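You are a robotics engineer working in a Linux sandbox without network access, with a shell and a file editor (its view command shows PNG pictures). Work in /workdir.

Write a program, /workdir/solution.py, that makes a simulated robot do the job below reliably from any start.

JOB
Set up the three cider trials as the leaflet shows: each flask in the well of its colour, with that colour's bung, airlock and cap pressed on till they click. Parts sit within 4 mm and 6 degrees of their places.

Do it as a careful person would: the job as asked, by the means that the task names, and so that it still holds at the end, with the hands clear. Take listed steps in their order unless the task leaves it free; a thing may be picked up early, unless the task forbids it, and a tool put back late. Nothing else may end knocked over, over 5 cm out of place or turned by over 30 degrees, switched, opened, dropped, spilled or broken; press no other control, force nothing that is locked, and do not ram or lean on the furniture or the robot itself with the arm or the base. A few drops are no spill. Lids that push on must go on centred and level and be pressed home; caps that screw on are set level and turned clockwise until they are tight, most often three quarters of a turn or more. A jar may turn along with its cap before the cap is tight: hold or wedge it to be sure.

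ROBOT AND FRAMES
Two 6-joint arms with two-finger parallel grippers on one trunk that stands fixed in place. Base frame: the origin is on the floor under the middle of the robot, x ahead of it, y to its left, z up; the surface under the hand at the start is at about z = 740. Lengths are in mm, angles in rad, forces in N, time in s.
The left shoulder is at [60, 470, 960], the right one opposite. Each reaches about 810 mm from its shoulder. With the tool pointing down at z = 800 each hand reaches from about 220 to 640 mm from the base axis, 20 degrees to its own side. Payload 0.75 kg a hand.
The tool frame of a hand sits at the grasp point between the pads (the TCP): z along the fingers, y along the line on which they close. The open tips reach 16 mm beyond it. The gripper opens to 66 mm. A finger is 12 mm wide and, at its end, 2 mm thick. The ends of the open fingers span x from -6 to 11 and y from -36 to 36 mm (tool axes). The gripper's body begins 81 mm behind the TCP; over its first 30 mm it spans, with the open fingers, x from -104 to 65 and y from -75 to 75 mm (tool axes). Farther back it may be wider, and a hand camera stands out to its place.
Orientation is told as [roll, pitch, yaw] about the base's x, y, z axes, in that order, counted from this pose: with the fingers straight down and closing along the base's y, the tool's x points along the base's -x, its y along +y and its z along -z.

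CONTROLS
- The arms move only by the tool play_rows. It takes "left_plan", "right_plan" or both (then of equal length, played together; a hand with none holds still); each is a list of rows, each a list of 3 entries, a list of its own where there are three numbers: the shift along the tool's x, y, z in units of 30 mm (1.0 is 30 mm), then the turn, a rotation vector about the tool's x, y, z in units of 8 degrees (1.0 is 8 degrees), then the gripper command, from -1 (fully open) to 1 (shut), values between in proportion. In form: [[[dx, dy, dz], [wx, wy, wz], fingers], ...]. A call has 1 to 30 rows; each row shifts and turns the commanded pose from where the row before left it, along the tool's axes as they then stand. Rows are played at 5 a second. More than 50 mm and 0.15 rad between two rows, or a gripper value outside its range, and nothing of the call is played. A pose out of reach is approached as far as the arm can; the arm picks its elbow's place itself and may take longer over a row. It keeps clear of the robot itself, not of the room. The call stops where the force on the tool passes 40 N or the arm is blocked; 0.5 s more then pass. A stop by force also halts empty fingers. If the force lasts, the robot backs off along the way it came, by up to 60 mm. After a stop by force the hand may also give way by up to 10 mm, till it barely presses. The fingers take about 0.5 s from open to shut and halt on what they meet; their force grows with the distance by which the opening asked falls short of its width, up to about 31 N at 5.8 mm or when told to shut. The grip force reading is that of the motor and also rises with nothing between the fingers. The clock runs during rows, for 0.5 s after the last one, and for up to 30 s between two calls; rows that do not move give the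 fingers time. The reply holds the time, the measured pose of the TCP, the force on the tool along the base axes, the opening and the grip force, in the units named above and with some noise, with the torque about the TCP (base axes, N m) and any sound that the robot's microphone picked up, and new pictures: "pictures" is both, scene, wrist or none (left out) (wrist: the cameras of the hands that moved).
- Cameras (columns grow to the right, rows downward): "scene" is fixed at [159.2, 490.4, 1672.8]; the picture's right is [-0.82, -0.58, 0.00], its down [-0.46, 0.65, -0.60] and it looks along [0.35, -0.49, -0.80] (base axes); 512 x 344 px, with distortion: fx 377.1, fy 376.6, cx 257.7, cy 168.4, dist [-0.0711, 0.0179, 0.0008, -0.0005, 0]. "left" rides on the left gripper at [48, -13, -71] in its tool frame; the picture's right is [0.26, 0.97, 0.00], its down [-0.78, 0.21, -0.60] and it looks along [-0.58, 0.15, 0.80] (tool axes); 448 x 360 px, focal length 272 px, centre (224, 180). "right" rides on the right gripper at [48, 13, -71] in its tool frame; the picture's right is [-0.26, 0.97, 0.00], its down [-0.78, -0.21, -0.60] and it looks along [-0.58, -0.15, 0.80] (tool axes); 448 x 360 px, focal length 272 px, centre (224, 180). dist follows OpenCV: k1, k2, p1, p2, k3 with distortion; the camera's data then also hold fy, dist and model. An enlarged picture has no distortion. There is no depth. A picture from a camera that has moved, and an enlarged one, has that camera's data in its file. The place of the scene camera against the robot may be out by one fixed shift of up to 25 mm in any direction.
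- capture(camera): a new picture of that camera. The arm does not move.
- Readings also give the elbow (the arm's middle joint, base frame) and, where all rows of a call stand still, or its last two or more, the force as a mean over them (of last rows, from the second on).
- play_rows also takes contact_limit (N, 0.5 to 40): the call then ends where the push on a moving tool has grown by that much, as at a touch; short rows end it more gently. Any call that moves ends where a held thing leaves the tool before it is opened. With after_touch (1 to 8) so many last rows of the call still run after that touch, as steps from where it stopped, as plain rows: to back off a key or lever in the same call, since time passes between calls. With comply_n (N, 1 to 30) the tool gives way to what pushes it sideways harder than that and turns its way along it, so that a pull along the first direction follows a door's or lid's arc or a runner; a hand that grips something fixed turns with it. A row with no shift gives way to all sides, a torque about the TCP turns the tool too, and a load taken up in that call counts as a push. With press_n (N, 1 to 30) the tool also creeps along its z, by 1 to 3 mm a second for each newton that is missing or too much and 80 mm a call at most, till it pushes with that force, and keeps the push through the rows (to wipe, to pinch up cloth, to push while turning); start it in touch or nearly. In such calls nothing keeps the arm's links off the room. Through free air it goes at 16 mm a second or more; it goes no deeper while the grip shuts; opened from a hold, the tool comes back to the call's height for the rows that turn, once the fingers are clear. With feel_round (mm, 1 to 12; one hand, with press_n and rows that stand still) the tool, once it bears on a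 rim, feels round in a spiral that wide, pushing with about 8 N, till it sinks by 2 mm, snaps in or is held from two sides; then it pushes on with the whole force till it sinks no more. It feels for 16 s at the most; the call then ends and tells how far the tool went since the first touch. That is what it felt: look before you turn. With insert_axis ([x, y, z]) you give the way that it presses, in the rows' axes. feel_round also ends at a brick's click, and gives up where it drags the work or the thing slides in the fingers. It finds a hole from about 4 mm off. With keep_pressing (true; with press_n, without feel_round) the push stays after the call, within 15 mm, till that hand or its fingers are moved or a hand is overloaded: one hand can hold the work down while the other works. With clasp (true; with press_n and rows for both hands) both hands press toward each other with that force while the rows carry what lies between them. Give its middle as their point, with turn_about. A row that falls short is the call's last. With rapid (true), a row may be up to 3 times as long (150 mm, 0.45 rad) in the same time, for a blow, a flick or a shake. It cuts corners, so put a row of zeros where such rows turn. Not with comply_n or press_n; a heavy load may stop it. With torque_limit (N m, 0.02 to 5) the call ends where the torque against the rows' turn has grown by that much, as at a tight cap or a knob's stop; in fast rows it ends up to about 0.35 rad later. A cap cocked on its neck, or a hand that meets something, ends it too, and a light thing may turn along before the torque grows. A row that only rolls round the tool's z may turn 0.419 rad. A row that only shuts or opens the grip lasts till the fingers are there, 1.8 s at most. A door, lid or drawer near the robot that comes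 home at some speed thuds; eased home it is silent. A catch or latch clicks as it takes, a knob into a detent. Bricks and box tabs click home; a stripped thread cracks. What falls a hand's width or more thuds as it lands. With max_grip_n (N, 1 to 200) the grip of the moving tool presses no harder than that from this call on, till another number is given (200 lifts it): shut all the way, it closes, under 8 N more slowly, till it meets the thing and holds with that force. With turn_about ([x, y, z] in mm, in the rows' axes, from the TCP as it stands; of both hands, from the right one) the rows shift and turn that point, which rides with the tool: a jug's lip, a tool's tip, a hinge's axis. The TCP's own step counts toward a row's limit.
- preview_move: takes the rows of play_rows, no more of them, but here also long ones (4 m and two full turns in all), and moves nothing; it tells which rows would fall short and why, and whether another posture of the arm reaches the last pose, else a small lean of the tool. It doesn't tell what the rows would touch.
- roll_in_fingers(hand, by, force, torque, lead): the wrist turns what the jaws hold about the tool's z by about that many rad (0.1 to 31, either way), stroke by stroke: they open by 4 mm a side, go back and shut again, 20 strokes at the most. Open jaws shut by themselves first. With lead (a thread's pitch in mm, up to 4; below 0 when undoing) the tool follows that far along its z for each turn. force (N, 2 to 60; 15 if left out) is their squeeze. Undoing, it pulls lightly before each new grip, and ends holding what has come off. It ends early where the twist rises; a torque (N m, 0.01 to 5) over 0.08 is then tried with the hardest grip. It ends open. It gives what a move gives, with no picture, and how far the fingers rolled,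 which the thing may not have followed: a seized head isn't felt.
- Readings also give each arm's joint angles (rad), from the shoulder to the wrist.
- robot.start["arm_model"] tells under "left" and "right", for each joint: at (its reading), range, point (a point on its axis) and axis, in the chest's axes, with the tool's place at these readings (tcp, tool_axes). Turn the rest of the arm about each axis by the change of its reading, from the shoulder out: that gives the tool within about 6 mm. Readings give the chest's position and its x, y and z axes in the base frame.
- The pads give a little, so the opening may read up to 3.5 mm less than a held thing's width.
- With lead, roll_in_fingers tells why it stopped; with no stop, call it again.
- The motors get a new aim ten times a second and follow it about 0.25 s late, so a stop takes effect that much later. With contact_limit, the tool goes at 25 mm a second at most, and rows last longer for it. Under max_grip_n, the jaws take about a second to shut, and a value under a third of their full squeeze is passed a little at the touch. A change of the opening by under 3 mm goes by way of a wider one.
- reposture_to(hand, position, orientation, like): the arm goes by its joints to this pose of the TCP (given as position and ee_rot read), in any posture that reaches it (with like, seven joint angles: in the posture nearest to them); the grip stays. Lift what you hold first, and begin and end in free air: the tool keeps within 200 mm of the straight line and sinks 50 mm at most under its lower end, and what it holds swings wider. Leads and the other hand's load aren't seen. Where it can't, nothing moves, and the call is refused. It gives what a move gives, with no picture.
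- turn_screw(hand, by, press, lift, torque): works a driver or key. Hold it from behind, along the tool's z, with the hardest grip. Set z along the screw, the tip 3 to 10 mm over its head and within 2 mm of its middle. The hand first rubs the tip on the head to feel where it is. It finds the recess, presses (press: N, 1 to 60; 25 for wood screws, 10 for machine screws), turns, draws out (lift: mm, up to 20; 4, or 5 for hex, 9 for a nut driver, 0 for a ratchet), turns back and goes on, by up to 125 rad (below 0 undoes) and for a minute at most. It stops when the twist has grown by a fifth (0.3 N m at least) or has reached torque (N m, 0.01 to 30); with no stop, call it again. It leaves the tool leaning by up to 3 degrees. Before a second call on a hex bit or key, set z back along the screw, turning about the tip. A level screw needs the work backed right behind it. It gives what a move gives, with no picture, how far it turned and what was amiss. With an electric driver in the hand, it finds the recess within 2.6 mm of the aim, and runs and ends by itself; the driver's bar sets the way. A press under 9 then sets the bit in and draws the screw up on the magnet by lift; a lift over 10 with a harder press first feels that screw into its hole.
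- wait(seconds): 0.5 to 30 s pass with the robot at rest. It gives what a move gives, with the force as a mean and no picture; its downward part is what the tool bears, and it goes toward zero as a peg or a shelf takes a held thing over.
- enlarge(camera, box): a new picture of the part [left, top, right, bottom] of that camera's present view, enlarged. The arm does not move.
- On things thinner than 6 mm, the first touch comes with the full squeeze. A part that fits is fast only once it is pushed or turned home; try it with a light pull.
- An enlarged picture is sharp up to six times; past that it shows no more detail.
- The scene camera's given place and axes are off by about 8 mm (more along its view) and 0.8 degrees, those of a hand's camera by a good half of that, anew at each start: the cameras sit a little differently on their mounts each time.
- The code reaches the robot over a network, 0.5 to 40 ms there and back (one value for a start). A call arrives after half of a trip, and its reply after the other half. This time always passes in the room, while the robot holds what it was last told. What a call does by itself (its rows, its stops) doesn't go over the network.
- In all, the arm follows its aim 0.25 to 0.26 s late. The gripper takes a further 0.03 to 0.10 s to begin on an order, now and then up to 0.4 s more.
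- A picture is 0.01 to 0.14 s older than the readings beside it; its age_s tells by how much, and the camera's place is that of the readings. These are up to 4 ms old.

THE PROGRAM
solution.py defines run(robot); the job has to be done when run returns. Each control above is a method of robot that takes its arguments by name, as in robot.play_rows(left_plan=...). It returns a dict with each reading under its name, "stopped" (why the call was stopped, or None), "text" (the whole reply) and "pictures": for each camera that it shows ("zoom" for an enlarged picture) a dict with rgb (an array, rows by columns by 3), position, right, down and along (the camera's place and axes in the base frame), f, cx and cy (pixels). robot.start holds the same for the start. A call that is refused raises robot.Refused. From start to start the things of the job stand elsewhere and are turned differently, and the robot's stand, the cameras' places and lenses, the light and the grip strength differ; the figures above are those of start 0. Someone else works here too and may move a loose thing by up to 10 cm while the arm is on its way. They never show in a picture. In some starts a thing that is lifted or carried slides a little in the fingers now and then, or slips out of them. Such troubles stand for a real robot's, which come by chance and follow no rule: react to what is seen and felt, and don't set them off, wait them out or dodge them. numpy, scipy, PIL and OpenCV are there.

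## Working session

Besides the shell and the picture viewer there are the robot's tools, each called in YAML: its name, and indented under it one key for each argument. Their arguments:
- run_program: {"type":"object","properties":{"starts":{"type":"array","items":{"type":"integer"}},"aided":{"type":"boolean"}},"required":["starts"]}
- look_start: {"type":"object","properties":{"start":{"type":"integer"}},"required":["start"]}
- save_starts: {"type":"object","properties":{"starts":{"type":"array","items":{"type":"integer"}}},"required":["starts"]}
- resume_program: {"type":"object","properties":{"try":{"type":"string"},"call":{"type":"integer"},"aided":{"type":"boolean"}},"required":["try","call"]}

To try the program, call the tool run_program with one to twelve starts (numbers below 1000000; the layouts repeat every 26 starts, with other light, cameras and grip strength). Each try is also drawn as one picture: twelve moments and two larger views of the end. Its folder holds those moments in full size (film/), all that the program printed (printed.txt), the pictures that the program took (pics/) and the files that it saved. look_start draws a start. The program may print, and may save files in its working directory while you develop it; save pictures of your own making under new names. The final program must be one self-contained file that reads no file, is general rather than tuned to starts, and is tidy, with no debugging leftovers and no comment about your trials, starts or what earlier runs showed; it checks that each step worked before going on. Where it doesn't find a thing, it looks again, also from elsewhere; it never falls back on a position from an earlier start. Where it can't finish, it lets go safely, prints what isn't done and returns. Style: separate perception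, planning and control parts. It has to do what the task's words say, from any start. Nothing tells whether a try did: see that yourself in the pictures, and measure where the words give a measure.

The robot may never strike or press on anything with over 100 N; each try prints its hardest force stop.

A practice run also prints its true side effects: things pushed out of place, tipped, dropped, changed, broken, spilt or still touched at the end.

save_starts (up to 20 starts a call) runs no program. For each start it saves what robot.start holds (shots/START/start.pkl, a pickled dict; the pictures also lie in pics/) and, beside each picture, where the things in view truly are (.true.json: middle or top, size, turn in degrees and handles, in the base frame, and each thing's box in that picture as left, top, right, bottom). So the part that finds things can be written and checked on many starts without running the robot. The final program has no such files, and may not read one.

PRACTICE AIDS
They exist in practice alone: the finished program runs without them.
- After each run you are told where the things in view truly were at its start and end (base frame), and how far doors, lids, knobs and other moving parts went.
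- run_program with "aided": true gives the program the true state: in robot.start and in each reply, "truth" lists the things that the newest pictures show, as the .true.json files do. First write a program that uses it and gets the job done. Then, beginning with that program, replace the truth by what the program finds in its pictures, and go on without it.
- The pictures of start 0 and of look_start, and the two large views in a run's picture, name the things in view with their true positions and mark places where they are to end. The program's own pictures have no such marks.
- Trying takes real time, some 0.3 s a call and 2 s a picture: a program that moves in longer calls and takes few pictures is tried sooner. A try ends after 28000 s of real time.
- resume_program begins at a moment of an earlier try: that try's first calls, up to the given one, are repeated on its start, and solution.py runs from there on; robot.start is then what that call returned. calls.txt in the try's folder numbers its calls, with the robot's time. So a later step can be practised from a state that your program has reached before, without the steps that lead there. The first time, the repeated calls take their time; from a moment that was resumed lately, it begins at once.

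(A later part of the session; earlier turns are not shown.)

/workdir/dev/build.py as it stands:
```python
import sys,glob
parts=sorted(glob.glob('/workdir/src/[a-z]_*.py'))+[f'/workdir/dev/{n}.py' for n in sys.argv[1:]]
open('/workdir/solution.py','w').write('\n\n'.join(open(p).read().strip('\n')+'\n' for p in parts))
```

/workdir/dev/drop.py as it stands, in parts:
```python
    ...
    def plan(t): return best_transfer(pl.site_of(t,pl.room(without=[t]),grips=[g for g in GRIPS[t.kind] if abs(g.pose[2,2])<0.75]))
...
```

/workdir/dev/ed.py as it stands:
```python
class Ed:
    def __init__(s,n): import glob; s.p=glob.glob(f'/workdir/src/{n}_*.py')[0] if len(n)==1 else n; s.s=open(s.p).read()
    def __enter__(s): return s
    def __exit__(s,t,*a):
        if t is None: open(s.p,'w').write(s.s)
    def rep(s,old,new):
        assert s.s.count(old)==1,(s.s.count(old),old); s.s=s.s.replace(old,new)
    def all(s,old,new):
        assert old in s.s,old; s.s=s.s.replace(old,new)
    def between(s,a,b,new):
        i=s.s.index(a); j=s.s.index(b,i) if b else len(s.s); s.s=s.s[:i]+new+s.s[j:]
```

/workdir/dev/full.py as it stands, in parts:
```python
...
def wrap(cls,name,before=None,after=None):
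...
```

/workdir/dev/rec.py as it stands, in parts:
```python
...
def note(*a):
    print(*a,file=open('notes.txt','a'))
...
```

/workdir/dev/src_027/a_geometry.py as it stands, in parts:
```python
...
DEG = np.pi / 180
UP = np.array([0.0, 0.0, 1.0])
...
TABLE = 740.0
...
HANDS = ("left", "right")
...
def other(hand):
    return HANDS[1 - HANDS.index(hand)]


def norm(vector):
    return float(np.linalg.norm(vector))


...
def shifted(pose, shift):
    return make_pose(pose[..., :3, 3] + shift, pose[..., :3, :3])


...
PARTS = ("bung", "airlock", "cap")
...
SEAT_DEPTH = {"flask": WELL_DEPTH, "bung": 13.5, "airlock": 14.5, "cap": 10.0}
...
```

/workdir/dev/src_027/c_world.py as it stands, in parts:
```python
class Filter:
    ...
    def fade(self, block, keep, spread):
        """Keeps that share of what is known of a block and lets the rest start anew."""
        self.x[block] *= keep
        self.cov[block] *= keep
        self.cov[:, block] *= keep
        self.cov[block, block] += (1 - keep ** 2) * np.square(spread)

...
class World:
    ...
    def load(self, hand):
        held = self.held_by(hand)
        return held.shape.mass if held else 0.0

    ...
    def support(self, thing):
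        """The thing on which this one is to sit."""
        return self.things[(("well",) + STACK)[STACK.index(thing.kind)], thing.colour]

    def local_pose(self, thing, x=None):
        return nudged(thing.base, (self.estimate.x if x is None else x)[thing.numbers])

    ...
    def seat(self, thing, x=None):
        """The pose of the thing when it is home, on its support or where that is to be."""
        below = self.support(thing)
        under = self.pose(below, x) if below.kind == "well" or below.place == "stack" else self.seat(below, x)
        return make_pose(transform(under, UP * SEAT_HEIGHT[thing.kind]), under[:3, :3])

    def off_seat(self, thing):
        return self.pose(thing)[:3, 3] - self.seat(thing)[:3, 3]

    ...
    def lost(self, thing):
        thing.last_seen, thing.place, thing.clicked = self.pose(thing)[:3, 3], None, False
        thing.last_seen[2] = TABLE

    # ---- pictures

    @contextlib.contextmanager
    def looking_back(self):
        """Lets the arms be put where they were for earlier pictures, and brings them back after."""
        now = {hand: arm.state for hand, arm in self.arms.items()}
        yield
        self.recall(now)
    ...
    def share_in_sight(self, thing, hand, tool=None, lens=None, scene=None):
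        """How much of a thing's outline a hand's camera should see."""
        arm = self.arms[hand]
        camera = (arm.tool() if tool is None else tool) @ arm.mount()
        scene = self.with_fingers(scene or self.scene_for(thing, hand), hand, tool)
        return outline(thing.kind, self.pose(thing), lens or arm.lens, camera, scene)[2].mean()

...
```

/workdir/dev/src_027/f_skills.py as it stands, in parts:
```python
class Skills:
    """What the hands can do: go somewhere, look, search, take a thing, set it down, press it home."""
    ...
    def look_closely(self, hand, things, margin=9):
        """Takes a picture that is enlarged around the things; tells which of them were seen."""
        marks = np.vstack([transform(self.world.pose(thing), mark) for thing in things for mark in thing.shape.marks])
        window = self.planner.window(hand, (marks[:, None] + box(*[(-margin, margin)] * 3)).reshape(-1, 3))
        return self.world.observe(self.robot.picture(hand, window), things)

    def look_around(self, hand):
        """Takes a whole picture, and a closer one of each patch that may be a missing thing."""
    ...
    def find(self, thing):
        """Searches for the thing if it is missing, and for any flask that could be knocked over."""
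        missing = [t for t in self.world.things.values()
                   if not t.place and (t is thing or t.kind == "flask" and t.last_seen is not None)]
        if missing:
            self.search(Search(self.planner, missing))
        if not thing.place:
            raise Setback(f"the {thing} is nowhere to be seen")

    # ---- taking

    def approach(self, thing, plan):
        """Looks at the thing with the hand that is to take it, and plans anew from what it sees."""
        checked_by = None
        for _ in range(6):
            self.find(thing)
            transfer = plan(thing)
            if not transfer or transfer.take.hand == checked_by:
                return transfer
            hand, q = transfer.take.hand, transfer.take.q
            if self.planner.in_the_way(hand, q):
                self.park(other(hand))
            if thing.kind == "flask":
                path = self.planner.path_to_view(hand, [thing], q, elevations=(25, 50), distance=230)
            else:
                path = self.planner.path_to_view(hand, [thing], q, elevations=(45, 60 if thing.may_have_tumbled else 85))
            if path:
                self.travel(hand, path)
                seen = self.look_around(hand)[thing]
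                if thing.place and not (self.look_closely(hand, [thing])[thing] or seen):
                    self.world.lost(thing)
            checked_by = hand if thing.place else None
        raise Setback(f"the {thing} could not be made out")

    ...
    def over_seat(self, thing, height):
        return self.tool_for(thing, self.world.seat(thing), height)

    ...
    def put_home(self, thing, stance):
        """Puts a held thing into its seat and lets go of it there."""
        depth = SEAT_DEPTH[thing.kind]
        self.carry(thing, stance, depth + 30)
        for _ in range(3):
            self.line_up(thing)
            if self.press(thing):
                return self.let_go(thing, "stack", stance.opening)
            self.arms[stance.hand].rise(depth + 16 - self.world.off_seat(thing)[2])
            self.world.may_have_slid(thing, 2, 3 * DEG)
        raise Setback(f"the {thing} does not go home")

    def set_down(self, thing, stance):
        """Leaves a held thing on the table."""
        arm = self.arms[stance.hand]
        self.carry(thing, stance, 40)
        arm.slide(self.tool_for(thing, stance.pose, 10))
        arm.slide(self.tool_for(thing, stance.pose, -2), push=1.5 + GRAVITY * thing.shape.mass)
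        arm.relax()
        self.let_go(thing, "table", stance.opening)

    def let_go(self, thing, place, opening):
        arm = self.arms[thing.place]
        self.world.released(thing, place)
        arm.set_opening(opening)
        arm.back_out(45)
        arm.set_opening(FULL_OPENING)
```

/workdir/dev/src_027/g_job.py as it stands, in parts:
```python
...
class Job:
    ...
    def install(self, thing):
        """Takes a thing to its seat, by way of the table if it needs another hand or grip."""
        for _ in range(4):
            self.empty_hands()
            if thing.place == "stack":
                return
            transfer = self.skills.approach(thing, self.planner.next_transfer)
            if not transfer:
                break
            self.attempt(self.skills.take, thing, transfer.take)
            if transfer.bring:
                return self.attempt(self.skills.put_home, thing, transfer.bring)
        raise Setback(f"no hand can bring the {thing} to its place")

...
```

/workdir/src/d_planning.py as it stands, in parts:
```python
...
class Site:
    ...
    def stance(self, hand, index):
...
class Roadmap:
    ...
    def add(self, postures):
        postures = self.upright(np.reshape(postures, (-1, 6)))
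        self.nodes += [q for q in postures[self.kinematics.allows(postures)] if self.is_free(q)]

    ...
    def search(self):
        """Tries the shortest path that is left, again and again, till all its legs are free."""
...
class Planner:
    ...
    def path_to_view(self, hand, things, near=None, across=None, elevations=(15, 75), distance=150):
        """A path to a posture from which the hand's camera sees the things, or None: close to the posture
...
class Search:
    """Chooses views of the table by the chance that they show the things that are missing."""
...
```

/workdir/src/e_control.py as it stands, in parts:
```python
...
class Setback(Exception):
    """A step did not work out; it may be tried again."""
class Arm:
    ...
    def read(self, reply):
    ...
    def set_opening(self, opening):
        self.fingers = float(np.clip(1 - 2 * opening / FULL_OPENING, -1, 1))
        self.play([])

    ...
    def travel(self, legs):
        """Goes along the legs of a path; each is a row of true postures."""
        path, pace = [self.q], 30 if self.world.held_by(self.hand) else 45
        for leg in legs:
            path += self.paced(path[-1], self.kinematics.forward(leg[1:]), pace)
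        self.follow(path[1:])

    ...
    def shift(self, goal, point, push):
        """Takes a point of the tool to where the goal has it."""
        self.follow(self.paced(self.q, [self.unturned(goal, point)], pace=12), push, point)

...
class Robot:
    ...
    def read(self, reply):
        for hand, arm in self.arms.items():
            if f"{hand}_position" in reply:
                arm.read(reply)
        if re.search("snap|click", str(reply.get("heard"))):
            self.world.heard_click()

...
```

```bash
cd /workdir; python - <<'E'
import glob,re,collections
C=collections.Counter()
for f in sorted(glob.glob('runs/02[47]_*/notes.txt')):
    seated=set()
    for l in open(f):
        m=re.search(r'press (\w)\w+ (\w)\w+ True',l)
        if m: seated.add(m[1]+m[2])
        if ' around ' in l:
            for t in l.split()[3:]:
                if t[:2] in seated: C[t[1],t[2]]+=1
print(sorted(C.items()))
E
grep -h -B7 "press .* bung True" runs/027_start47/notes.txt | cut -c1-150 | head -30;  grep -h -B7 "press .* cap True" runs/027_start47/notes.txt | cut -c1-150 | head -20; grep -h -B7 "press .* airlock True" runs/027_start47/notes.txt | cut -c1-150 | head -20
```

```text
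[(('a', '+'), 17), (('b', '+'), 821), (('c', '+'), 80), (('f', '+'), 1102), (('f', '-'), 70)]
[227] close right green bung=True | green flask=True  green bung: est-true [-1.58  2.63 -1.5 ] tilt est 0.1 true 0 over seat [-1.83  0.   21.12] true 
[228] settle left miss [-0.78 -1.37  1.98] F [ 5.  -4.8 -0.2] bend 0.50
[229] settle left miss [-0.25 -0.41 -0.51] F [ 6.3 -7.   1. ] bend 0.51
[230] slide left off [-0.36  0.   -0.18] F [ 6.7 -6.3 -0.9] push 0
[231] heard snap stopped None
[231] slide left off [ 0.42 -0.56 -2.83] F [ 2.6 -3.8  4.3] push 0
[232] relax left F [-1.   0.4 -2. ]
press green bung True [ 0.36 -0.43 -1.91]
--
[260] settle left miss [-0.67 -0.35  0.76] F [ 7.1 -6.2  1.2] bend 0.42
[261] slide left off [-0.05 -0.57  0.29] F [ 6.5 -6.5  0.4] push 0
[262] slide left off [0.23 0.02 0.7 ] F [ 6.8 -5.1 -0.2] push 0
[263] slide left off [ 0.17 -0.2   1.51] [-0.08  0.04 -0.05] F [ 6.5 -4.6  3.6] push 2
[264] heard snap stopped None
[264] slide left off [-0.06  0.2   0.42] [-0.36 -0.41 -0.01] F [ 6.3 -4.6  4.8] push 4
[265] relax left F [ 5.8 -3.8  4.2]
press red bung True [ 0.2   0.02 -0.57]
--
[295] slide left off [ 1.12 -1.01  3.58] F [ 1.3 -1.8  1.4] push 0
[296] slide left off [1.12 0.17 6.8 ] F [-4.8  7.4 -0.1] push 0
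[297] slide left off [-0.24  0.81 -2.75] [0.25 0.15 0.13] F [-2.7  4.   0.8] push 2
[298] slide left off [0.02 0.21 0.82] [ 0.05  0.02 -0.01] F [-1.5  2.4  4.9] push 4
[299] heard snap stopped None
[299] slide left off [-0.36  0.24 -0.22] [ 0.4  -0.08  0.01] F [-4.   4.6  7.5] push 7
[300] relax left F [-2.7  4.4 -2.1]
press blue bung True [-0.9   0.97 -0.83]
[468] slide left off [0.87 0.34 1.71] F [ 5.2 -5.   1. ] push 0
[469] slide left off [0.09 1.19 1.26] [-0.18 -0.26  0.13] F [-3.4  3.8  3.1] push 2
[470] slide left off [0.24 1.16 1.14] [-0.15 -0.24  0.12] F [-1.8  1.5  4.8] push 4
[471] slide left off [-0.24  1.56  0.93] [0.17 0.09 0.19] F [-1.1  1.4  7.9] push 7
[472] heard snap stopped None
[472] slide left off [-0.45  1.13 -0.22] [0.15 0.27 0.04] F [ 3.5 -2.9 12.4] push 10
[473] relax left F [ 2.1 -2.1  0.3]
press green cap True [ 0.04  0.53 -0.84]
--
[502] slide left off [0.4  0.26 2.4 ] F [ 5.7 -5.2  2. ] push 0
[503] slide left off [0.25 0.45 2.19] [-0.34 -0.6  -0.02] F [ 5.6 -3.2  4.3] push 2
[504] slide left off [0.04 0.65 1.78] [-0.13 -0.47 -0.05] F [-3.1  2.   6.2] push 4
[505] slide left off [0.35 0.44 1.42] [-0.19 -0.55 -0.01] F [ 0.9 -0.6 10.7] push 7
[506] heard snap stopped None
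[506] slide left off [-0.05  0.34  0.03] [-0.1  -0.14  0.07] F [ 0.  -0.1 12.3] push 10
[507] relax left F [ 1.3 -1.2  0.5]
press red cap True [ 0.12 -0.31 -0.74]
--
[535] slide right off [-0.22 -0.32  0.64] F [5.7 5.5 2. ] push 0
[536] slide right off [ 0.65 -0.18  1.45] F [5.1 4.9 2.9] push 0
[347] settle left miss [-1.11  0.59  0.48] F [-0.9  0.   0.3] bend 1.13
[348] settle left miss [ 0.09 -0.7   0.27] F [-1.4  0.   0.8] bend 1.12
[349] slide left off [ 0.87 -1.52  1.46] F [-1.3  1.2  1.6] push 0
[350] slide left off [ 1.31 -1.7   5.48] F [0.5 0.4 2.8] push 0
[351] heard snap stopped None
[351] slide left off [ 0.48 -0.22 -0.86] [-0.23  0.06  0.12] F [-1.5  1.1  6.1] push 2
[352] relax left F [-0.6  1.   0.1]
press green airlock True [ 0.31 -0.5   0.95]
--
[382] settle left miss [-1.59 -1.53 -0.22] F [ 0.2 -1.2  1.6] bend 1.54
[383] settle left miss [-0.46  0.58 -0.9 ] F [0.1 0.1 0.7] bend 1.54
[384] slide left off [ 1.5  -0.09  2.05] F [ 0.4 -1.   1.5] push 0
[385] slide left off [ 1.92 -1.33  3.65] F [-0.7  1.6  3.1] push 0
[386] heard snap stopped None
[386] slide left off [ 0.18 -0.45  1.33] [-0.31 -0.3  -0.01] F [-1.9  1.9  7.4] push 2
[387] relax left F [ 0.1 -0.5  0.1]
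press red airlock True [ 0.69 -0.72  0.71]
--
[417] settle left miss [-0.84 -0.98  2.57] F [0.1 1.2 1. ] bend 0.63
[418] settle left miss [-0.36  0.31  0.45] F [0.  0.8 1.8] bend 0.64
```

```bash
cd /workdir; python - <<'E'
exec(open('/workdir/dev/ed.py').read())
with Ed('c') as e:
    e.rep("""        thing.last_seen[2] = TABLE

""","""        thing.last_seen[2] = TABLE

    def suppose_in_seat(self, thing):
        \"\"\"Expects a missing thing to sit loose in its seat, into which it may have fallen.\"\"\"
        depth = SEAT_DEPTH[thing.kind] if thing.kind in PARTS else 0.0
        thing.place, thing.base, thing.trust = "table", shifted(self.seat(thing), UP * depth / 3), 1
        self.estimate.fade(thing.numbers, 0.0, [2, 2, 1 + depth / 3, 2 * DEG, 2 * DEG])

""")
with Ed('f') as e:
    e.rep("""            self.search(Search(self.planner, missing))
        if not thing.place:
            raise Setback(f"the {thing} is nowhere to be seen")
""","""            self.search(Search(self.planner, missing))
        for hand in HANDS:
            if not thing.place and thing.may_have_tumbled and self.world.support(thing).place == "stack":
                self.look_into_seat(hand, thing)
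        if not thing.place:
            raise Setback(f"the {thing} is nowhere to be seen")

    def look_into_seat(self, hand, thing):
        \"\"\"Looks whether a thing that was dropped has fallen into its seat. A flask is then home.\"\"\"
        self.world.suppose_in_seat(thing)
        there = False
        try:
            self.travel(hand, self.planner.path_to_view(hand, [thing], elevations=(20, 45), distance=220))
            there = self.look_around(hand)[thing] and self.look_closely(hand, [thing])[thing]
        finally:
            if not there:
                self.world.lost(thing)
        if there and thing.kind == "flask" and norm(self.world.off_seat(thing)) < 5:
            thing.place = "stack"
""")
    e.rep("""            self.find(thing)
            transfer = plan(thing)
""","""            self.find(thing)
            transfer = plan(thing) if thing.place == "table" else None
""")
    e.rep("""                return self.let_go(thing, "stack", stance.opening)
            self.arms""","""                self.let_go(thing, "stack", stance.opening)
                return self.check_seated(thing, other(stance.hand))
            self.arms""")
    e.rep("""        raise Setback(f"the {thing} does not go home")

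""","""        raise Setback(f"the {thing} does not go home")

    def check_seated(self, thing, watcher):
        \"\"\"Sees that a part has stayed in its seat when the fingers left it.\"\"\"
        if thing.kind in PARTS and self.world.share_in_sight(thing, watcher) > 0.6:
            if self.look_closely(watcher, [thing])[thing] is False and self.look_around(watcher)[thing] is False:
                self.world.lost(thing)
                raise Setback(f"the {thing} has not stayed in its place")

""")
with Ed('g') as e:
    e.rep("""            if thing.place == "stack":
                return
            transfer = self.skills.approach(thing, self.planner.next_transfer)
            if not transfer:
                break
""","""            transfer = self.skills.approach(thing, self.planner.next_transfer)
            if thing.place == "stack":
                return
            if not transfer:
                self.world.lost(thing)  # It may have been misjudged; the next try looks for it anew.
                break
""")
E
cat > dev/seat.py <<'E'
_press=Skills.press; DONE=set()
def _p(s,t):
    if t.kind in DONE or t.colour!='green': return _press(s,t)
    DONE.add(t.kind); arm=s.arms[t.place]; arm.shift(s.over_seat(t,SEAT_DEPTH[t.kind]-1),s.world.local_pose(t)[:3,3],0)
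    s.world.lost(t); arm.borne=0.0; arm.set_opening(50); note('DROPPED IN SEAT',t); raise Setback('dropped in seat')
Skills.press=_p
wrap(Skills,'look_into_seat',None,lambda s,r,h,t:note('look_into_seat',h,t,t.place,s.world.off_seat(t)))
E
python dev/build.py rec full seat
```

```text
(no output)
```

run_program:
  starts: [68,65]
  aided: true

```text
start 68: the program ran to its end; ended at 1708 s after 1062 calls; force stops 0; side effects: none; picture: runs/028_start68/film.png
truly, at the start (base frame, mm): sweet cider flask middle [304.0, -305.0, 805.0], turned 58.0 degrees; sharp cider flask middle [665.0, -594.0, 805.0], turned 86.0 degrees; bitter cider flask middle [410.0, -510.0, 805.0], turned 0.0 degrees; red bung middle [455.0, 233.0, 754.0], turned 163.0 degrees; red airlock middle [694.0, 100.0, 756.0], turned -22.0 degrees; red cap middle [380.0, -42.0, 748.0], turned 118.0 degrees; green bung middle [529.0, -13.0, 754.0], turned 28.0 degrees; green airlock middle [382.0, 59.0, 756.0], turned -12.0 degrees; green cap middle [320.0, -139.0, 748.0], turned -176.0 degrees; blue bung middle [294.0, 98.0, 754.0], turned 104.0 degrees; blue airlock middle [596.0, -56.0, 756.0], turned 152.0 degrees; blue cap middle [577.0, -193.0, 748.0], turned -97.0 degrees; airlock stand middle [595.0, 85.0, 750.0], turned -90.0 degrees; cider trial leaflet middle [716.0, -263.0, 873.0], turned -90.0 degrees
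truly, at the end (base frame, mm): sweet cider flask middle [495.0, -89.0, 815.0], turned 70.0 degrees; sharp cider flask middle [514.0, -220.0, 808.0], turned 99.0 degrees; bitter cider flask middle [494.0, -311.0, 815.0], turned 25.0 degrees; green bung middle [557.0, -265.0, 830.0], turned 41.0 degrees; green airlock middle [582.0, -291.0, 844.0], turned 132.0 degrees; green cap middle [320.0, -139.0, 748.0], turned -176.0 degrees; blue bung middle [494.0, -311.0, 881.0], turned 56.0 degrees; blue airlock middle [494.0, -311.0, 919.0], turned 55.0 degrees; blue cap middle [494.0, -311.0, 955.0], turned -84.0 degrees
Not done: the green airlock is not in place; the right hand has no free path.
Not done: the green cap is not in place; what it goes on is not there.
2224s 1063 calls; relay bc | relay gb | relay ba | relay ra | 153:dropped in seat | 286:dropped in seat | 474:dropped in seat | 536:the right hand has no free path | 637:the right hand has no free path | 723:the green airlock is not where it was | 806:the right hand has no free path | 861:the right hand has no free path | 918:the right hand has no free path

start 65: the program ran to its end; ended at 1649 s after 1050 calls; force stops 0; side effects: none; picture: runs/028_start65/film.png
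truly, at the start (base frame, mm): sweet cider flask middle [413.0, -323.0, 805.0], turned 39.0 degrees; sharp cider flask middle [451.0, -552.0, 805.0], turned 89.0 degrees; bitter cider flask middle [556.0, -499.0, 805.0], turned -76.0 degrees; red bung middle [533.0, 110.0, 754.0], turned 128.0 degrees; red airlock middle [327.0, 72.0, 756.0], turned -146.0 degrees; red cap middle [476.0, 277.0, 748.0], turned 37.0 degrees; green bung middle [652.0, -138.0, 754.0], turned 64.0 degrees; green airlock middle [622.0, 242.0, 756.0], turned -48.0 degrees; green cap middle [417.0, -186.0, 748.0], turned -118.0 degrees; blue bung middle [449.0, 59.0, 754.0], turned -179.0 degrees; blue airlock middle [400.0, -44.0, 756.0], turned 71.0 degrees; blue cap middle [347.0, -133.0, 748.0], turned 168.0 degrees; airlock stand middle [645.0, 85.0, 750.0], turned -90.0 degrees
truly, at the end (base frame, mm): sweet cider flask middle [544.0, -89.0, 815.0], turned 53.0 degrees; sharp cider flask middle [544.0, -201.0, 815.0], turned 133.0 degrees; bitter cider flask middle [546.0, -309.0, 815.0], turned -51.0 degrees; red bung middle [544.0, -89.0, 881.0], turned -171.0 degrees; red airlock middle [544.0, -89.0, 919.0], turned 177.0 degrees; red cap middle [544.0, -89.0, 955.0], turned 130.0 degrees; green bung middle [544.0, -201.0, 881.0], turned 72.0 degrees; green airlock middle [258.0, 182.0, 756.0], turned 0.0 degrees; green cap middle [417.0, -186.0, 748.0], turned -118.0 degrees; blue bung middle [546.0, -309.0, 881.0], turned 148.0 degrees; blue airlock middle [546.0, -309.0, 919.0], turned 5.0 degrees; blue cap middle [546.0, -309.0, 955.0], turned 140.0 degrees
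Not done: the green airlock is not in place; the right hand has no free path.
Not done: the green cap is not in place; what it goes on is not there.
2204s 1051 calls; relay ra | relay ga | relay gb | 144:dropped in seat | 296:dropped in seat | 441:noclick red bung | 565:the right hand has no free path | 617:the right hand has no free path | 671:the right hand has no free path | 730:the right hand has no free path | 791:the right hand has no free path | 849:the right hand has no free path | 907:the right hand has no free path
```

```bash
cd /workdir; for r in 028_start68 028_start65; do echo == $r; grep -n "look_into_seat\|DROPPED\|SETBACK\|^press\|heard\|^take.*green\|=== install green" runs/$r/notes.txt | cut -c1-170 | head -70; done
```

```text
== 028_start68
55:take green bung left cost 0.71 widths [34 34] sq True q [-0.65  1.17  0.71 -0.69  0.91  1.25] open 48 at [525. -16. 740.] z [ 0.01 -0.64 -0.77]
118:=== install green flask t=272s
123:take green flask right cost 0.23 widths [36 36] sq True q [-0.22  0.73  1.19  0.03  0.79 -0.08] open 66 at [ 655. -599.  740.] z [ 0.42 -0.07 -0.91]
145:DROPPED IN SEAT green flask
146:[153] SETBACK in put_home: dropped in seat
149:=== install green flask t=326s
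184:look_into_seat left green flask stack [ 0.77 -0.71  1.55]
218:press red flask True [-0.03  0.92  1.45]
255:press blue flask True [-1.28 -1.09  1.58]
259:=== install green bung t=515s
265:take green bung right cost 0.06 widths [34 34] sq True q [ 0.77  0.52  1.87 -0.01  0.67  0.04] open 56 at [ 362. -178.  740.] z [ 0.06  0.06 -1.  ]
289:DROPPED IN SEAT green bung
290:[286] SETBACK in put_home: dropped in seat
292:=== install green bung t=569s
340:look_into_seat left green bung table [ 0.15 -0.27 -0.02]
344:take green bung right cost 0.98 widths [34 34] sq True q [ 0.56  0.34  1.71  0.    0.65 -0.03] open 66 at [ 489. -202.  866.] z [ 0.36  0.23 -0.91]
368:[368] heard snap stopped None
371:press green bung True [-1.14 -0.81 -1.34]
408:[406] heard snap stopped None
411:press red bung True [-0.87  1.18 -0.83]
446:[440] heard snap stopped None
449:press blue bung True [ 0.22 -0.55 -0.99]
454:=== install green airlock t=865s
460:take green airlock right cost 1.16 widths [32 32] sq True q [0.88 0.85 1.52 1.37 0.44 1.54] open 54 at [387.  95. 756.] z [ 0.05  0.71 -0.71]
483:DROPPED IN SEAT green airlock
484:[474] SETBACK in put_home: dropped in seat
486:=== install green airlock t=922s
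533:look_into_seat left green airlock None [-0.02  0.04  4.83]
534:[536] SETBACK in look_into_seat: the right hand has no free path
535:=== install green airlock t=1076s
547:[549] heard snap stopped None
618:look_into_seat left green airlock None [-0.06  0.12  4.84]
619:[637] SETBACK in look_into_seat: the right hand has no free path
620:=== install green airlock t=1306s
685:take green airlock right cost 0.14 widths [32 32] sq True q [ 0.32  0.78  1.17  0.09  1.09 -0.77] open 66 at [ 577. -287.  763.] z [ 0.07  0.11 -0.99]
688:[723] SETBACK in take: the green airlock is not where it was
689:=== install green airlock t=1596s
758:look_into_seat left green airlock None [-0.01  0.03  4.83]
759:[806] SETBACK in look_into_seat: the right hand has no free path
760:=== install green airlock t=1779s
804:look_into_seat left green airlock None [-0.01  0.02  4.83]
805:[861] SETBACK in look_into_seat: the right hand has no free path
806:=== install green airlock t=1901s
852:look_into_seat left green airlock None [-0.01  0.02  4.83]
853:[918] SETBACK in look_into_seat: the right hand has no free path
882:[947] heard snap stopped None
885:press red airlock True [0.11 0.21 0.72]
917:[982] heard snap stopped None
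920:press blue airlock True [ 0.81 -1.21 -0.53]
956:[1020] heard snap stopped None
959:press red cap True [ 0.57 -0.28 -1.19]
995:[1055] heard snap stopped None
998:press blue cap True [-0.37  0.17 -1.15]
== 028_start65
62:take green airlock left cost 0.16 widths [32 32] sq True q [-0.4   1.07  0.81  0.02  1.14 -1.15] open 66 at [651. 271. 755.] z [ 0.12 -0.03 -0.99]
86:take green bung right cost 0.20 widths [34 34] sq True q [ 0.52  1.13  0.74 -0.03  0.76  0.06] open 66 at [ 655. -135.  740.] z [ 0.44  0.23 -0.87]
104:=== install green flask t=238s
109:take green flask right cost 0.11 widths [36 36] sq True q [-0.2   0.29  1.89 -0.    0.87  0.01] open 66 at [ 456. -549.  740.] z [ 0.09 -0.02 -1.  ]
130:DROPPED IN SEAT green flask
131:[144] SETBACK in put_home: dropped in seat
134:=== install green flask t=289s
181:look_into_seat left green flask stack [ 1.92 -2.37  1.03]
218:press red flask True [0.31 0.96 1.12]
257:press blue flask True [ 0.62 -0.63  0.14]
261:=== install green bung t=534s
266:take green bung right cost 0.05 widths [34 34] sq True q [ 1.15  1.    0.9  -0.01  1.15  0.07] open 66 at [298.  62. 740.] z [ 0.04  0.08 -1.  ]
293:DROPPED IN SEAT green bung
294:[296] SETBACK in put_home: dropped in seat
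296:=== install green bung t=596s
348:look_into_seat left green bung None [0.22 0.12 0.2 ]
352:look_into_seat right green bung table [ 0.65 -0.17 -0.54]
356:take green bung right cost 0.73 widths [34 34] sq True q [ 0.51  0.5   1.45  0.01  0.76 -0.02] open 66 at [ 547. -198.  867.] z [ 0.37  0.21 -0.91]
380:[404] heard snap stopped None
383:press green bung True [ 0.5  -1.09 -1.11]
419:press red bung False [ 0.41 -0.27 23.23]
439:[462] heard snap stopped None
442:press red bung True [ 0.04  0.5  -1.39]
479:[500] heard snap stopped None
482:press blue bung True [ 0.75 -0.33 -0.23]
487:=== install green airlock t=1048s
536:look_into_seat left green airlock None [ 0.02 -0.04  4.83]
537:[565] SETBACK in look_into_seat: the right hand has no free path
538:=== install green airlock t=1186s
584:look_into_seat left green airlock None [-0.02  0.    4.83]
585:[617] SETBACK in look_into_seat: the right hand has no free path
586:=== install green airlock t=1314s
633:look_into_seat left green airlock None [ 0.03 -0.02  4.83]
634:[671] SETBACK in look_into_seat: the right hand has no free path
635:=== install green airlock t=1448s
686:look_into_seat left green airlock None [ 0.02 -0.02  4.83]
687:[730] SETBACK in look_into_seat: the right hand has no free path
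688:=== install green airlock t=1591s
739:look_into_seat left green airlock None [-0.   -0.    4.83]
740:[791] SETBACK in look_into_seat: the right hand has no free path
741:=== install green airlock t=1727s
792:look_into_seat left green airlock None [-0.01 -0.    4.83]
793:[849] SETBACK in look_into_seat: the right hand has no free path
794:=== install green airlock t=1860s
845:look_into_seat left green airlock None [-0.   -0.    4.83]
846:[907] SETBACK in look_into_seat: the right hand has no free path
872:[933] heard snap stopped None
875:press red airlock True [0.51 0.13 0.72]
911:[969] heard snap stopped None
914:press blue airlock True [0.27 0.02 1.18]
952:[1006] heard snap stopped None
955:press red cap True [-0.48  0.35 -0.52]
993:[1043] heard snap stopped None
996:press blue cap True [ 1.5   0.01 -1.33]
```

View /workdir/runs/028_start68/film.png

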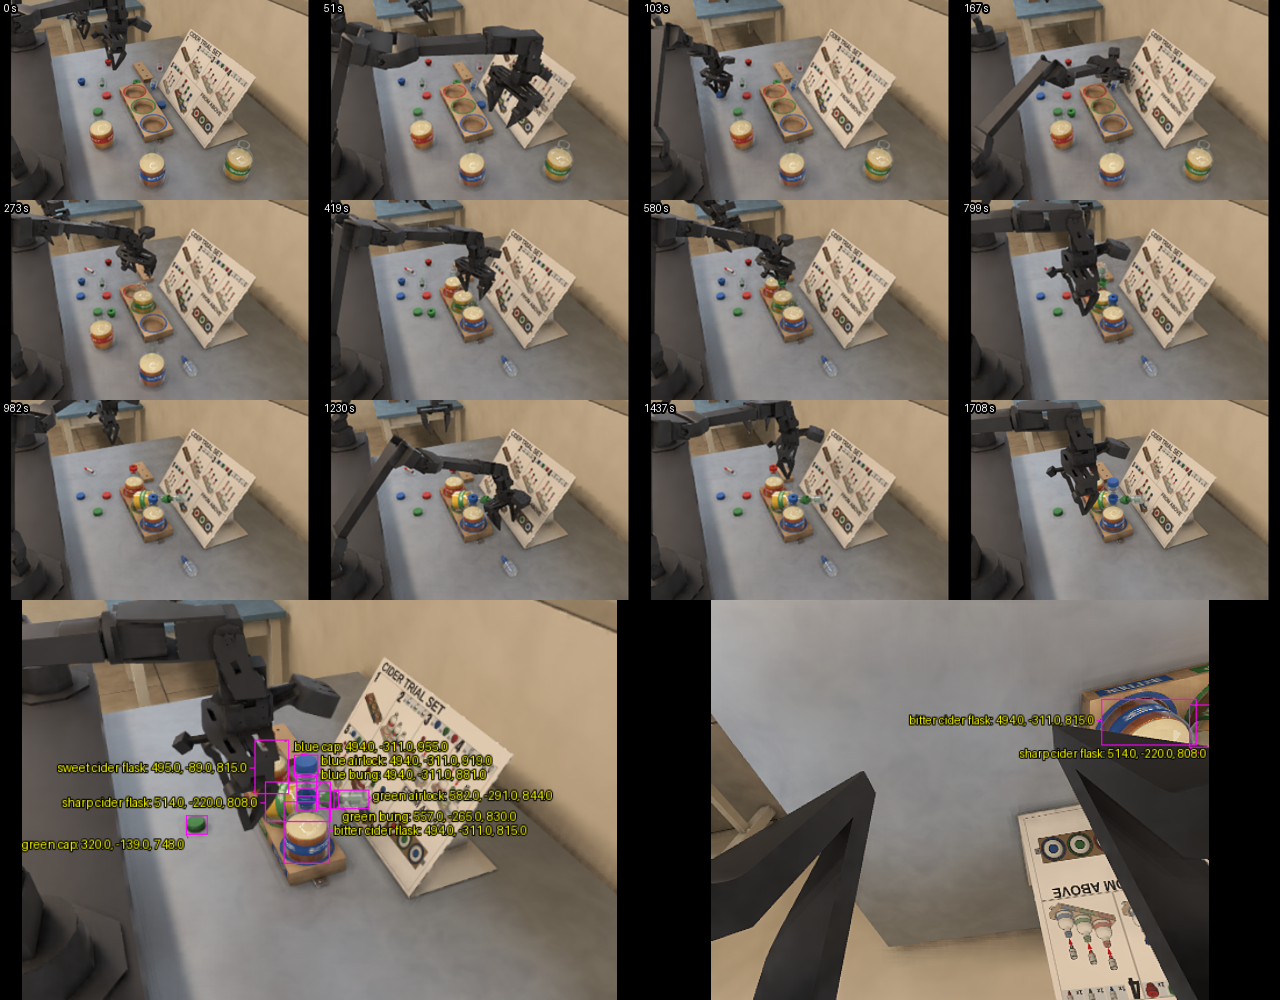

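```bash
cd /workdir; cp -r src dev/src_028; sed -n 57,80p runs/028_start65/notes.txt | cut -c1-220; sed -n 487,537p runs/028_start65/notes.txt | cut -c1-200; grep -n "around.*ga" runs/028_start65/notes.txt | cut -c1-100; echo; sed -n 526,552p runs/028_start68/notes.txt | cut -c1-200
```

```text
=== forward green airlock t=161s
CHECKPOINT 77_fw_green_airlock after call 77
[78] travel left n=2 to [632. 280. 803.] z [ 0.07 -0.25 -0.97] off [ 1.25 -1.52  1.55] [-0.14 -0.04  0.21]
[79] around left ga+
[80] close left green airlock=True  green airlock: est-true [0.84 3.29 0.05] tilt est 88.9 true 90 over seat [ 103.04  468.1  -125.45] true rel [-30. 380.   2.] est rel [-32.69 379.84   1.32]
take green airlock left cost 0.16 widths [32 32] sq True q [-0.4   1.07  0.81  0.02  1.14 -1.15] open 66 at [651. 271. 755.] z [ 0.12 -0.03 -0.99]
[81] open left 66 -> 66.2
[82] travel left n=2 to [614. 244. 802.] z [ 0.12 -0.03 -0.99] off [-0.23  0.15 -0.09] [ 0.03  0.21 -0.19]
[84] slide left off [1.33 0.13 1.66] [-0.18 -0.42 -0.14] F [-1.2  1.4  1.1] push None
[86] settle left miss [-1.16  0.16 -1.66] F [-0.6  0.2  2. ] bend 0.66
[87] settle left miss [ 1.2  -0.95  3.11] F [ 0.4 -0.4  1.1] bend 0.65
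[88] settle left miss [-0.03  0.52 -1.81] F [0.6 0.7 3.6] bend 0.67
[89] settle left miss [-1.35 -0.75 -0.71] F [ 1.1 -0.6  1.7] bend 0.67
[90] open left 0 -> 30.2
[91] slide left off [ 0.57 -0.43  1.62] [-0.03 -0.04 -0.16] F [ 0.7 -0.5 -3.1] push None
set_down green airlock at [270. 220. 756.]
[92] travel left n=2 to [271. 172. 797.] z [-0.17  0.09 -0.98] off [ 0.35 -0.32 -2.51] [-0.04 -0.21  0.06]
[93] close left green airlock=True  green airlock: est-true [-0.11  1.41  1.07] tilt est 87.7 true 91 over seat [-277.32  416.32  -88.25] true rel [-382.  318.   39.] est rel [-385.49  315.78   39.35]
[94] slide left off [-0.75  0.61 -0.24] [-0.04  0.21  0.01] F [-1.4  2.5  0.5] push None
[95] slide left off [-0.47  1.16  3.32] [ 0.06  0.12 -0.27] F [-2.3  6.4 11.8] push 1.6962
[96] relax left F [-1.7  2.7 -0.2]
[97] open left 46 -> 45.7
[98] slide left off [ 0.06  1.75 -1.37] [0.34 0.12 0.09] F [-0.3  0.1 -2.1] push None
[99] open left 66 -> 66.1
=== install green airlock t=1048s
CHECKPOINT 505_green_airlock after call 505
[506] travel left n=1 to [ 320.  -20. 1003.] z [ 0.2  -0.38 -0.9 ] off [-0.11 -0.46  3.01] [-0.47 -0.35  0.1 ]
[508] around left gw+ rw+ gf+ rf+ bf+ gb+ bb+ ba+ gc+ bc+
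[509] travel right n=1 to [ 402. -300. 1001.] z [-0.15 -0.2  -0.97] off [ 1.58 -0.    1.32] [ 0.28 -0.56  0.22]
[510] around right gw+ rw+ bw+ gf- rf+ bf+ gb+ rb+ gc+ ws+
[511] travel right n=1 to [ 477. -382.  999.] z [-0.13 -0.23 -0.96] off [-2.72 -1.79 -1.35] [-0.03  0.66 -0.12]
[513] around right gw+ bw+ gf+ rf+ gb+ bb+
[514] travel left n=1 to [320. -20. 998.] z [ 0.04 -0.08 -1.  ] off [-0.48  0.4  -1.55] [ 0.08  0.01 -0.31]
[516] around left gw+ rw+ gf+ bf+ gb+ bb+ ba+ gc+ bc+ ws+
[517] travel right n=1 to [ 481. -295. 1000.] z [-0.07 -0.25 -0.97] off [0.61 4.64 0.34] [-0.07 -0.16  0.64]
[518] around right gw+ rw+ bw+ rf+ gb+ rb+ bb+ ba+ gc+ ws+
[519] travel left n=1 to [ 482.   60. 1006.] z [-0.03 -0.42 -0.91] off [1.66 0.08 5.62] [-0.13 -0.13  0.19]
[521] around left rw+ gf+ rf+ bf+ gb+ rb+ bb+ ba+ gc+ bc+
[522] travel right n=1 to [ 403. -222. 1002.] z [-0.25 -0.04 -0.97] off [ 3.42 -2.11  1.62] [ 0.49 -0.1   0.06]
[524] around right gw+ rw+ bw+ gf- rf- bf- gb+ bb+ ba+ gc+ bc+
[525] travel right n=1 to [ 478. -222.  999.] z [-0.04 -0.26 -0.96] off [-1.7  -2.26 -0.73] [-0.36 -0.09 -0.59]
[526] around right gw+ rw+ bw+ rf- gb+ rb+ bb+ ra+ ba+ gc+ ws+
[527] travel left n=1 to [397.  58. 996.] z [-0.08 -0.42 -0.9 ] off [-3.13 -1.52 -4.31] [-0.17  0.22 -0.35]
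[528] around left gw+ rw+ gf+ rf+ bf+ rb+ bb+ ba+ gc+ bc+
[529] travel right n=1 to [ 321. -377. 1000.] z [-0.18 -0.18 -0.97] off [1.48 2.67 0.05] [ 0.14 -0.17  0.5 ]
[531] around right gw+ rw+ bw+ gf+ rf+ bf+ bb+ gc+
[532] travel right n=1 to [ 400. -381.  999.] z [ 0.18  0.38 -0.91] off [ 0.17 -1.46 -1.24] [ 0.13 -0.01 -0.43]
[533] around right gw+ rw+ bw+ gf+ rf+ bf+ gb+ rb+ bb+ gc+ rc+ bc+ ws+
[534] travel right n=1 to [ 402. -459. 1000.] z [ 0.26  0.34 -0.9 ] off [2.33 0.62 0.26] [0.36 0.15 0.07]
[535] around right gw+ bw+ gf+ rf+ bf+ gb+ rb+ bb+ gc+ bc+
[536] travel right n=1 to [ 317. -303.  998.] z [ 0.05  0.42 -0.91] off [-3.42 -2.54 -1.57] [-0.18  0.29 -0.13]
[538] around right gw+ rw+ gf+ rf+ bf+ gb+ ra+ ba+ gc+ rc+ bc+
[539] travel left n=1 to [483.  63. 995.] z [ 0.14 -0.39 -0.91] off [ 2.71  3.49 -4.64] [0.35 0.38 0.02]
[540] around left rw+ gf+ rf+ bf+ gb+ rb+ bb+ gc+ bc+ ws+
[541] travel left n=1 to [ 481.   58. 1003.] z [ 0.31 -0.3  -0.9 ] off [ 1.33 -1.74  2.75] [-0.2  -0.24 -0.03]
[542] around left gw+ rw+ gf+ rf+ bf+ rb+ ws+
[543] travel left n=1 to [319. -19. 999.] z [ 0.07 -0.05 -1.  ] off [-0.8   0.63 -1.38] [-0.07 -0.25  0.09]
[545] around left gw+ rw+ gf+ rf+ bf+ gb+ rb+ bb+ ba+ gc+ bc+ ws+
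[546] travel right n=1 to [ 399. -458.  999.] z [ 0.05  0.07 -1.  ] off [-0.81  2.24 -0.68] [-0.2  -0.05  0.39]
[547] around right gw+ rw+ bw+ gf+ rf+ bf+ gb+ rb+ bb+
[548] travel right n=1 to [ 402. -462. 1000.] z [-0.16 -0.2  -0.97] off [ 1.51 -1.62  0.32] [-0.05 -0.12 -0.41]
[549] around right gw+ bw+ gf+ rf+ bf+ bb+
[550] travel right n=1 to [ 401. -219. 1002.] z [ 0.04  0.07 -1.  ] off [0.59 0.78 1.56] [-0.11  0.16  0.26]
[552] around right gw+ rw+ bw+ gf+ rf- bf- rb+ ba+ gc+ rc+ bc+ ws+
[553] travel left n=1 to [ 334.  500. 1056.] z [-0. -0. -1.] off [ 3.57  0.35 -4.  ] [-0.2   0.08  0.08]
[554] travel right n=1 to [ 400. -142. 1000.] z [ 0.06  0.06 -1.  ] off [-0.23 -2.43 -0.24] [ 0.16 -0.04  0.22]
[556] around right gw+ rw+ bw+ gf+ rf- bf+ rb+ ba+ gc+ ws+
[557] travel right n=1 to [ 318. -298.  998.] z [ 0.36  0.23 -0.91] off [-2.01  1.99 -2.26] [-0.04 -0.16 -0.44]
[559] around right gw+ rw+ bw+ gf+ rf+ bf+ gb+ rb+ ba+ gc+ bc+
[560] travel right n=1 to [ 241. -300. 1000.] z [-0.25 -0.09 -0.96] off [ 1.35 -0.08 -0.17] [-0.53  0.1   0.01]
[562] around right gw+ rw+ bw+ gf+ rf+ bf+ gc+
[564] travel left n=1 to [ 450.  -68. 1040.] z [ 0.61 -0.61 -0.51] off [-4.84  1.33 -0.44] [ 0.5   0.29 -0.29]
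[565] around left gw+ rw+ bw+ gf- bf+ gb+ rb+ bb+ ba+ gc+ bc+
look_into_seat left green airlock None [ 0.02 -0.04  4.83]
[565] SETBACK in look_into_seat: the right hand has no free path
60:[79] around left ga+
163:[174] around right gw- rw- bw- rf+ gb+ rb+ bb+ ga+ ba+ gc+ rc+ bc+ ws+
167:[178] around left gw- rw+ bw- rf+ bf+ gb+ bb+ ga+ ra+ ba+ gc+ bc+ ws+
169:[180] around left gw- rw+ rf+ rb+ bb+ ga+ ba+ gc+ ws+
171:[182] around right gw- rw+ bw- rf+ ga- gc+ ws+
173:[184] around right gw- rw+ bw- rf+ bf+ rb+ bb+ ga+ ba+ gc+ bc+
175:[186] around right gw- rw+ bw- rf+ gb+ rb+ bb+ ga+ ra+ ba+ gc+ bc+ ws+
177:[188] around right gw- rw+ rf+ gb+ rb+ bb+ ga+ ba+ gc+ bc+ ws+

[529] travel left n=1 to [ 331.  502. 1059.] z [ 0.  0. -1.] off [ 1.29  1.84 -0.8 ] [ 0.   -0.04 -0.01]
[530] travel right n=1 to [ 400. -140. 1003.] z [-0.09 -0.24 -0.97] off [-0.36  0.15  2.52] [ 0.19 -0.29 -0.06]
[532] around right gw+ rw+ bw+ bf+ gb- rb+ gc+ rc+ bc+ ws+
[533] travel right n=1 to [402. -60. 999.] z [ 0.07  0.04 -1.  ] off [ 1.59  0.16 -1.1 ] [0.05 0.32 0.17]
[534] around right gw+ rw+ gf+ gb+ rb+ rc+ ws+
[535] travel left n=1 to [453.  84. 882.] z [ 0.   -0.71 -0.71] off [-0.04  2.3  -0.6 ] [-0.12  0.06  0.21]
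[536] around left rw+ rf+ rb+ bb+ gc+ rc+
look_into_seat left green airlock None [-0.02  0.04  4.83]
[536] SETBACK in look_into_seat: the right hand has no free path
=== install green airlock t=1076s
CHECKPOINT 536_green_airlock after call 536
[537] travel right n=1 to [ 398. -218. 1058.] z [-0.25 -0.05 -0.97] off [-2.27  2.18 -2.18] [-0.01 -0.39 -0.27]
[539] around right gw+ bw+ gb- bb+ ba+ gc+ rc+
[540] travel right n=1 to [ 479. -221. 1000.] z [-0.23 -0.13 -0.96] off [-1.3  -0.6   0.22] [-0.07  0.34  0.05]
[541] around right gw+ rw+ bw+ bb+ ba+ rc+
[542] travel left n=1 to [ 477.   59. 1001.] z [-0.04 -0.42 -0.91] off [-2.51 -0.67  0.83] [ 0.    0.5  -0.15]
[543] around left rw+ rf+ gb+ rb+ bb- gc+ rc+
[544] travel left n=1 to [401. -19. 999.] z [-0.11 -0.4  -0.91] off [ 0.85  0.8  -1.4 ] [ 0.23 -0.17  0.17]
[545] around left gw+ gf+ bf+ rb+ bb+ gc+
[546] travel left n=1 to [403.  58. 999.] z [ 0.02 -0.09 -1.  ] off [ 2.65 -1.58 -0.9 ] [-0.42 -0.13 -0.57]
[548] around left gw+ rw+ gf+ rf+ bf+ gb+ rb+ bb+ ga+ rc+ bc+ ws+
[549] heard snap stopped None
[549] travel right n=1 to [ 590. -479.  804.] z [ 0.01 -0.26 -0.97] off [2.98 0.95 1.52] [-0.11 -0.36  0.22]
[550] around right ga- ba+
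[551] travel right n=1 to [ 481. -381.  999.] z [ 0.06 -0.05 -1.  ] off [ 0.99 -1.2  -0.98] [ 0.24  0.21 -0.4 ]
[552] around right ba+
[553] travel right n=1 to [ 479. -460. 1002.] z [ 0.08 -0.04 -1.  ] off [-1.    0.08  2.48] [-0.15  0.02 -0.07]
```

```bash
cd /workdir; grep -n "around.*ga" runs/028_start65/notes.txt | cut -c1-100 | tail -n +8; python - <<'E'
import pickle,glob,re,numpy as np
np.set_printoptions(suppress=True,precision=0)
for p in sorted(glob.glob('runs/028_start65/cp_[0-9]*.pkl'),key=lambda p:int(re.search(r'cp_(\d+)',p)[1]))[:13]:
    t=pickle.load(open(p,'rb'))['world']['things']['airlock','green']; print(p[-28:],t['place'],t['trust'],t['base'][:3,3],t['base'][:3,2].round(1)*10,t['last_seen'])
E
```

```text
177:[188] around right gw- rw+ rf+ gb+ rb+ bb+ ga+ ba+ gc+ bc+ ws+
t65/cp_55_fw_red_airlock.pkl table 3 [654. 269. 756.] [-7. -7.  0.] None
5/cp_77_fw_green_airlock.pkl table 3 [654. 269. 756.] [-7. -7.  0.] None
rt65/cp_99_fw_green_bung.pkl table 2 [269. 221. 758.] [ -0. -10.  -0.] None
art65/cp_120_green_flask.pkl table 2 [269. 221. 758.] [ -0. -10.  -0.] None
art65/cp_146_green_flask.pkl table 2 [269. 221. 758.] [ -0. -10.  -0.] None
start65/cp_191_red_flask.pkl table 3 [ 512. -210.  787.] [ 8. -6.  0.] None
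tart65/cp_228_blue_flask.pkl None 3 [ 512. -210.  787.] [ 8. -6.  0.] [ 511. -210.  740.]
tart65/cp_265_green_bung.pkl None 3 [ 512. -210.  787.] [ 8. -6.  0.] [ 511. -210.  740.]
tart65/cp_297_green_bung.pkl None 3 [ 512. -210.  787.] [ 8. -6.  0.] [ 511. -210.  740.]
_start65/cp_409_red_bung.pkl None 3 [ 512. -210.  787.] [ 8. -6.  0.] [ 511. -210.  740.]
start65/cp_467_blue_bung.pkl None 3 [ 512. -210.  787.] [ 8. -6.  0.] [ 511. -210.  740.]
t65/cp_505_green_airlock.pkl None 3 [ 512. -210.  787.] [ 8. -6.  0.] [ 511. -210.  740.]
t65/cp_565_green_airlock.pkl None 1 [ 547. -198.  886.] [-0.  0. 10.] [ 547. -198.  740.]
```

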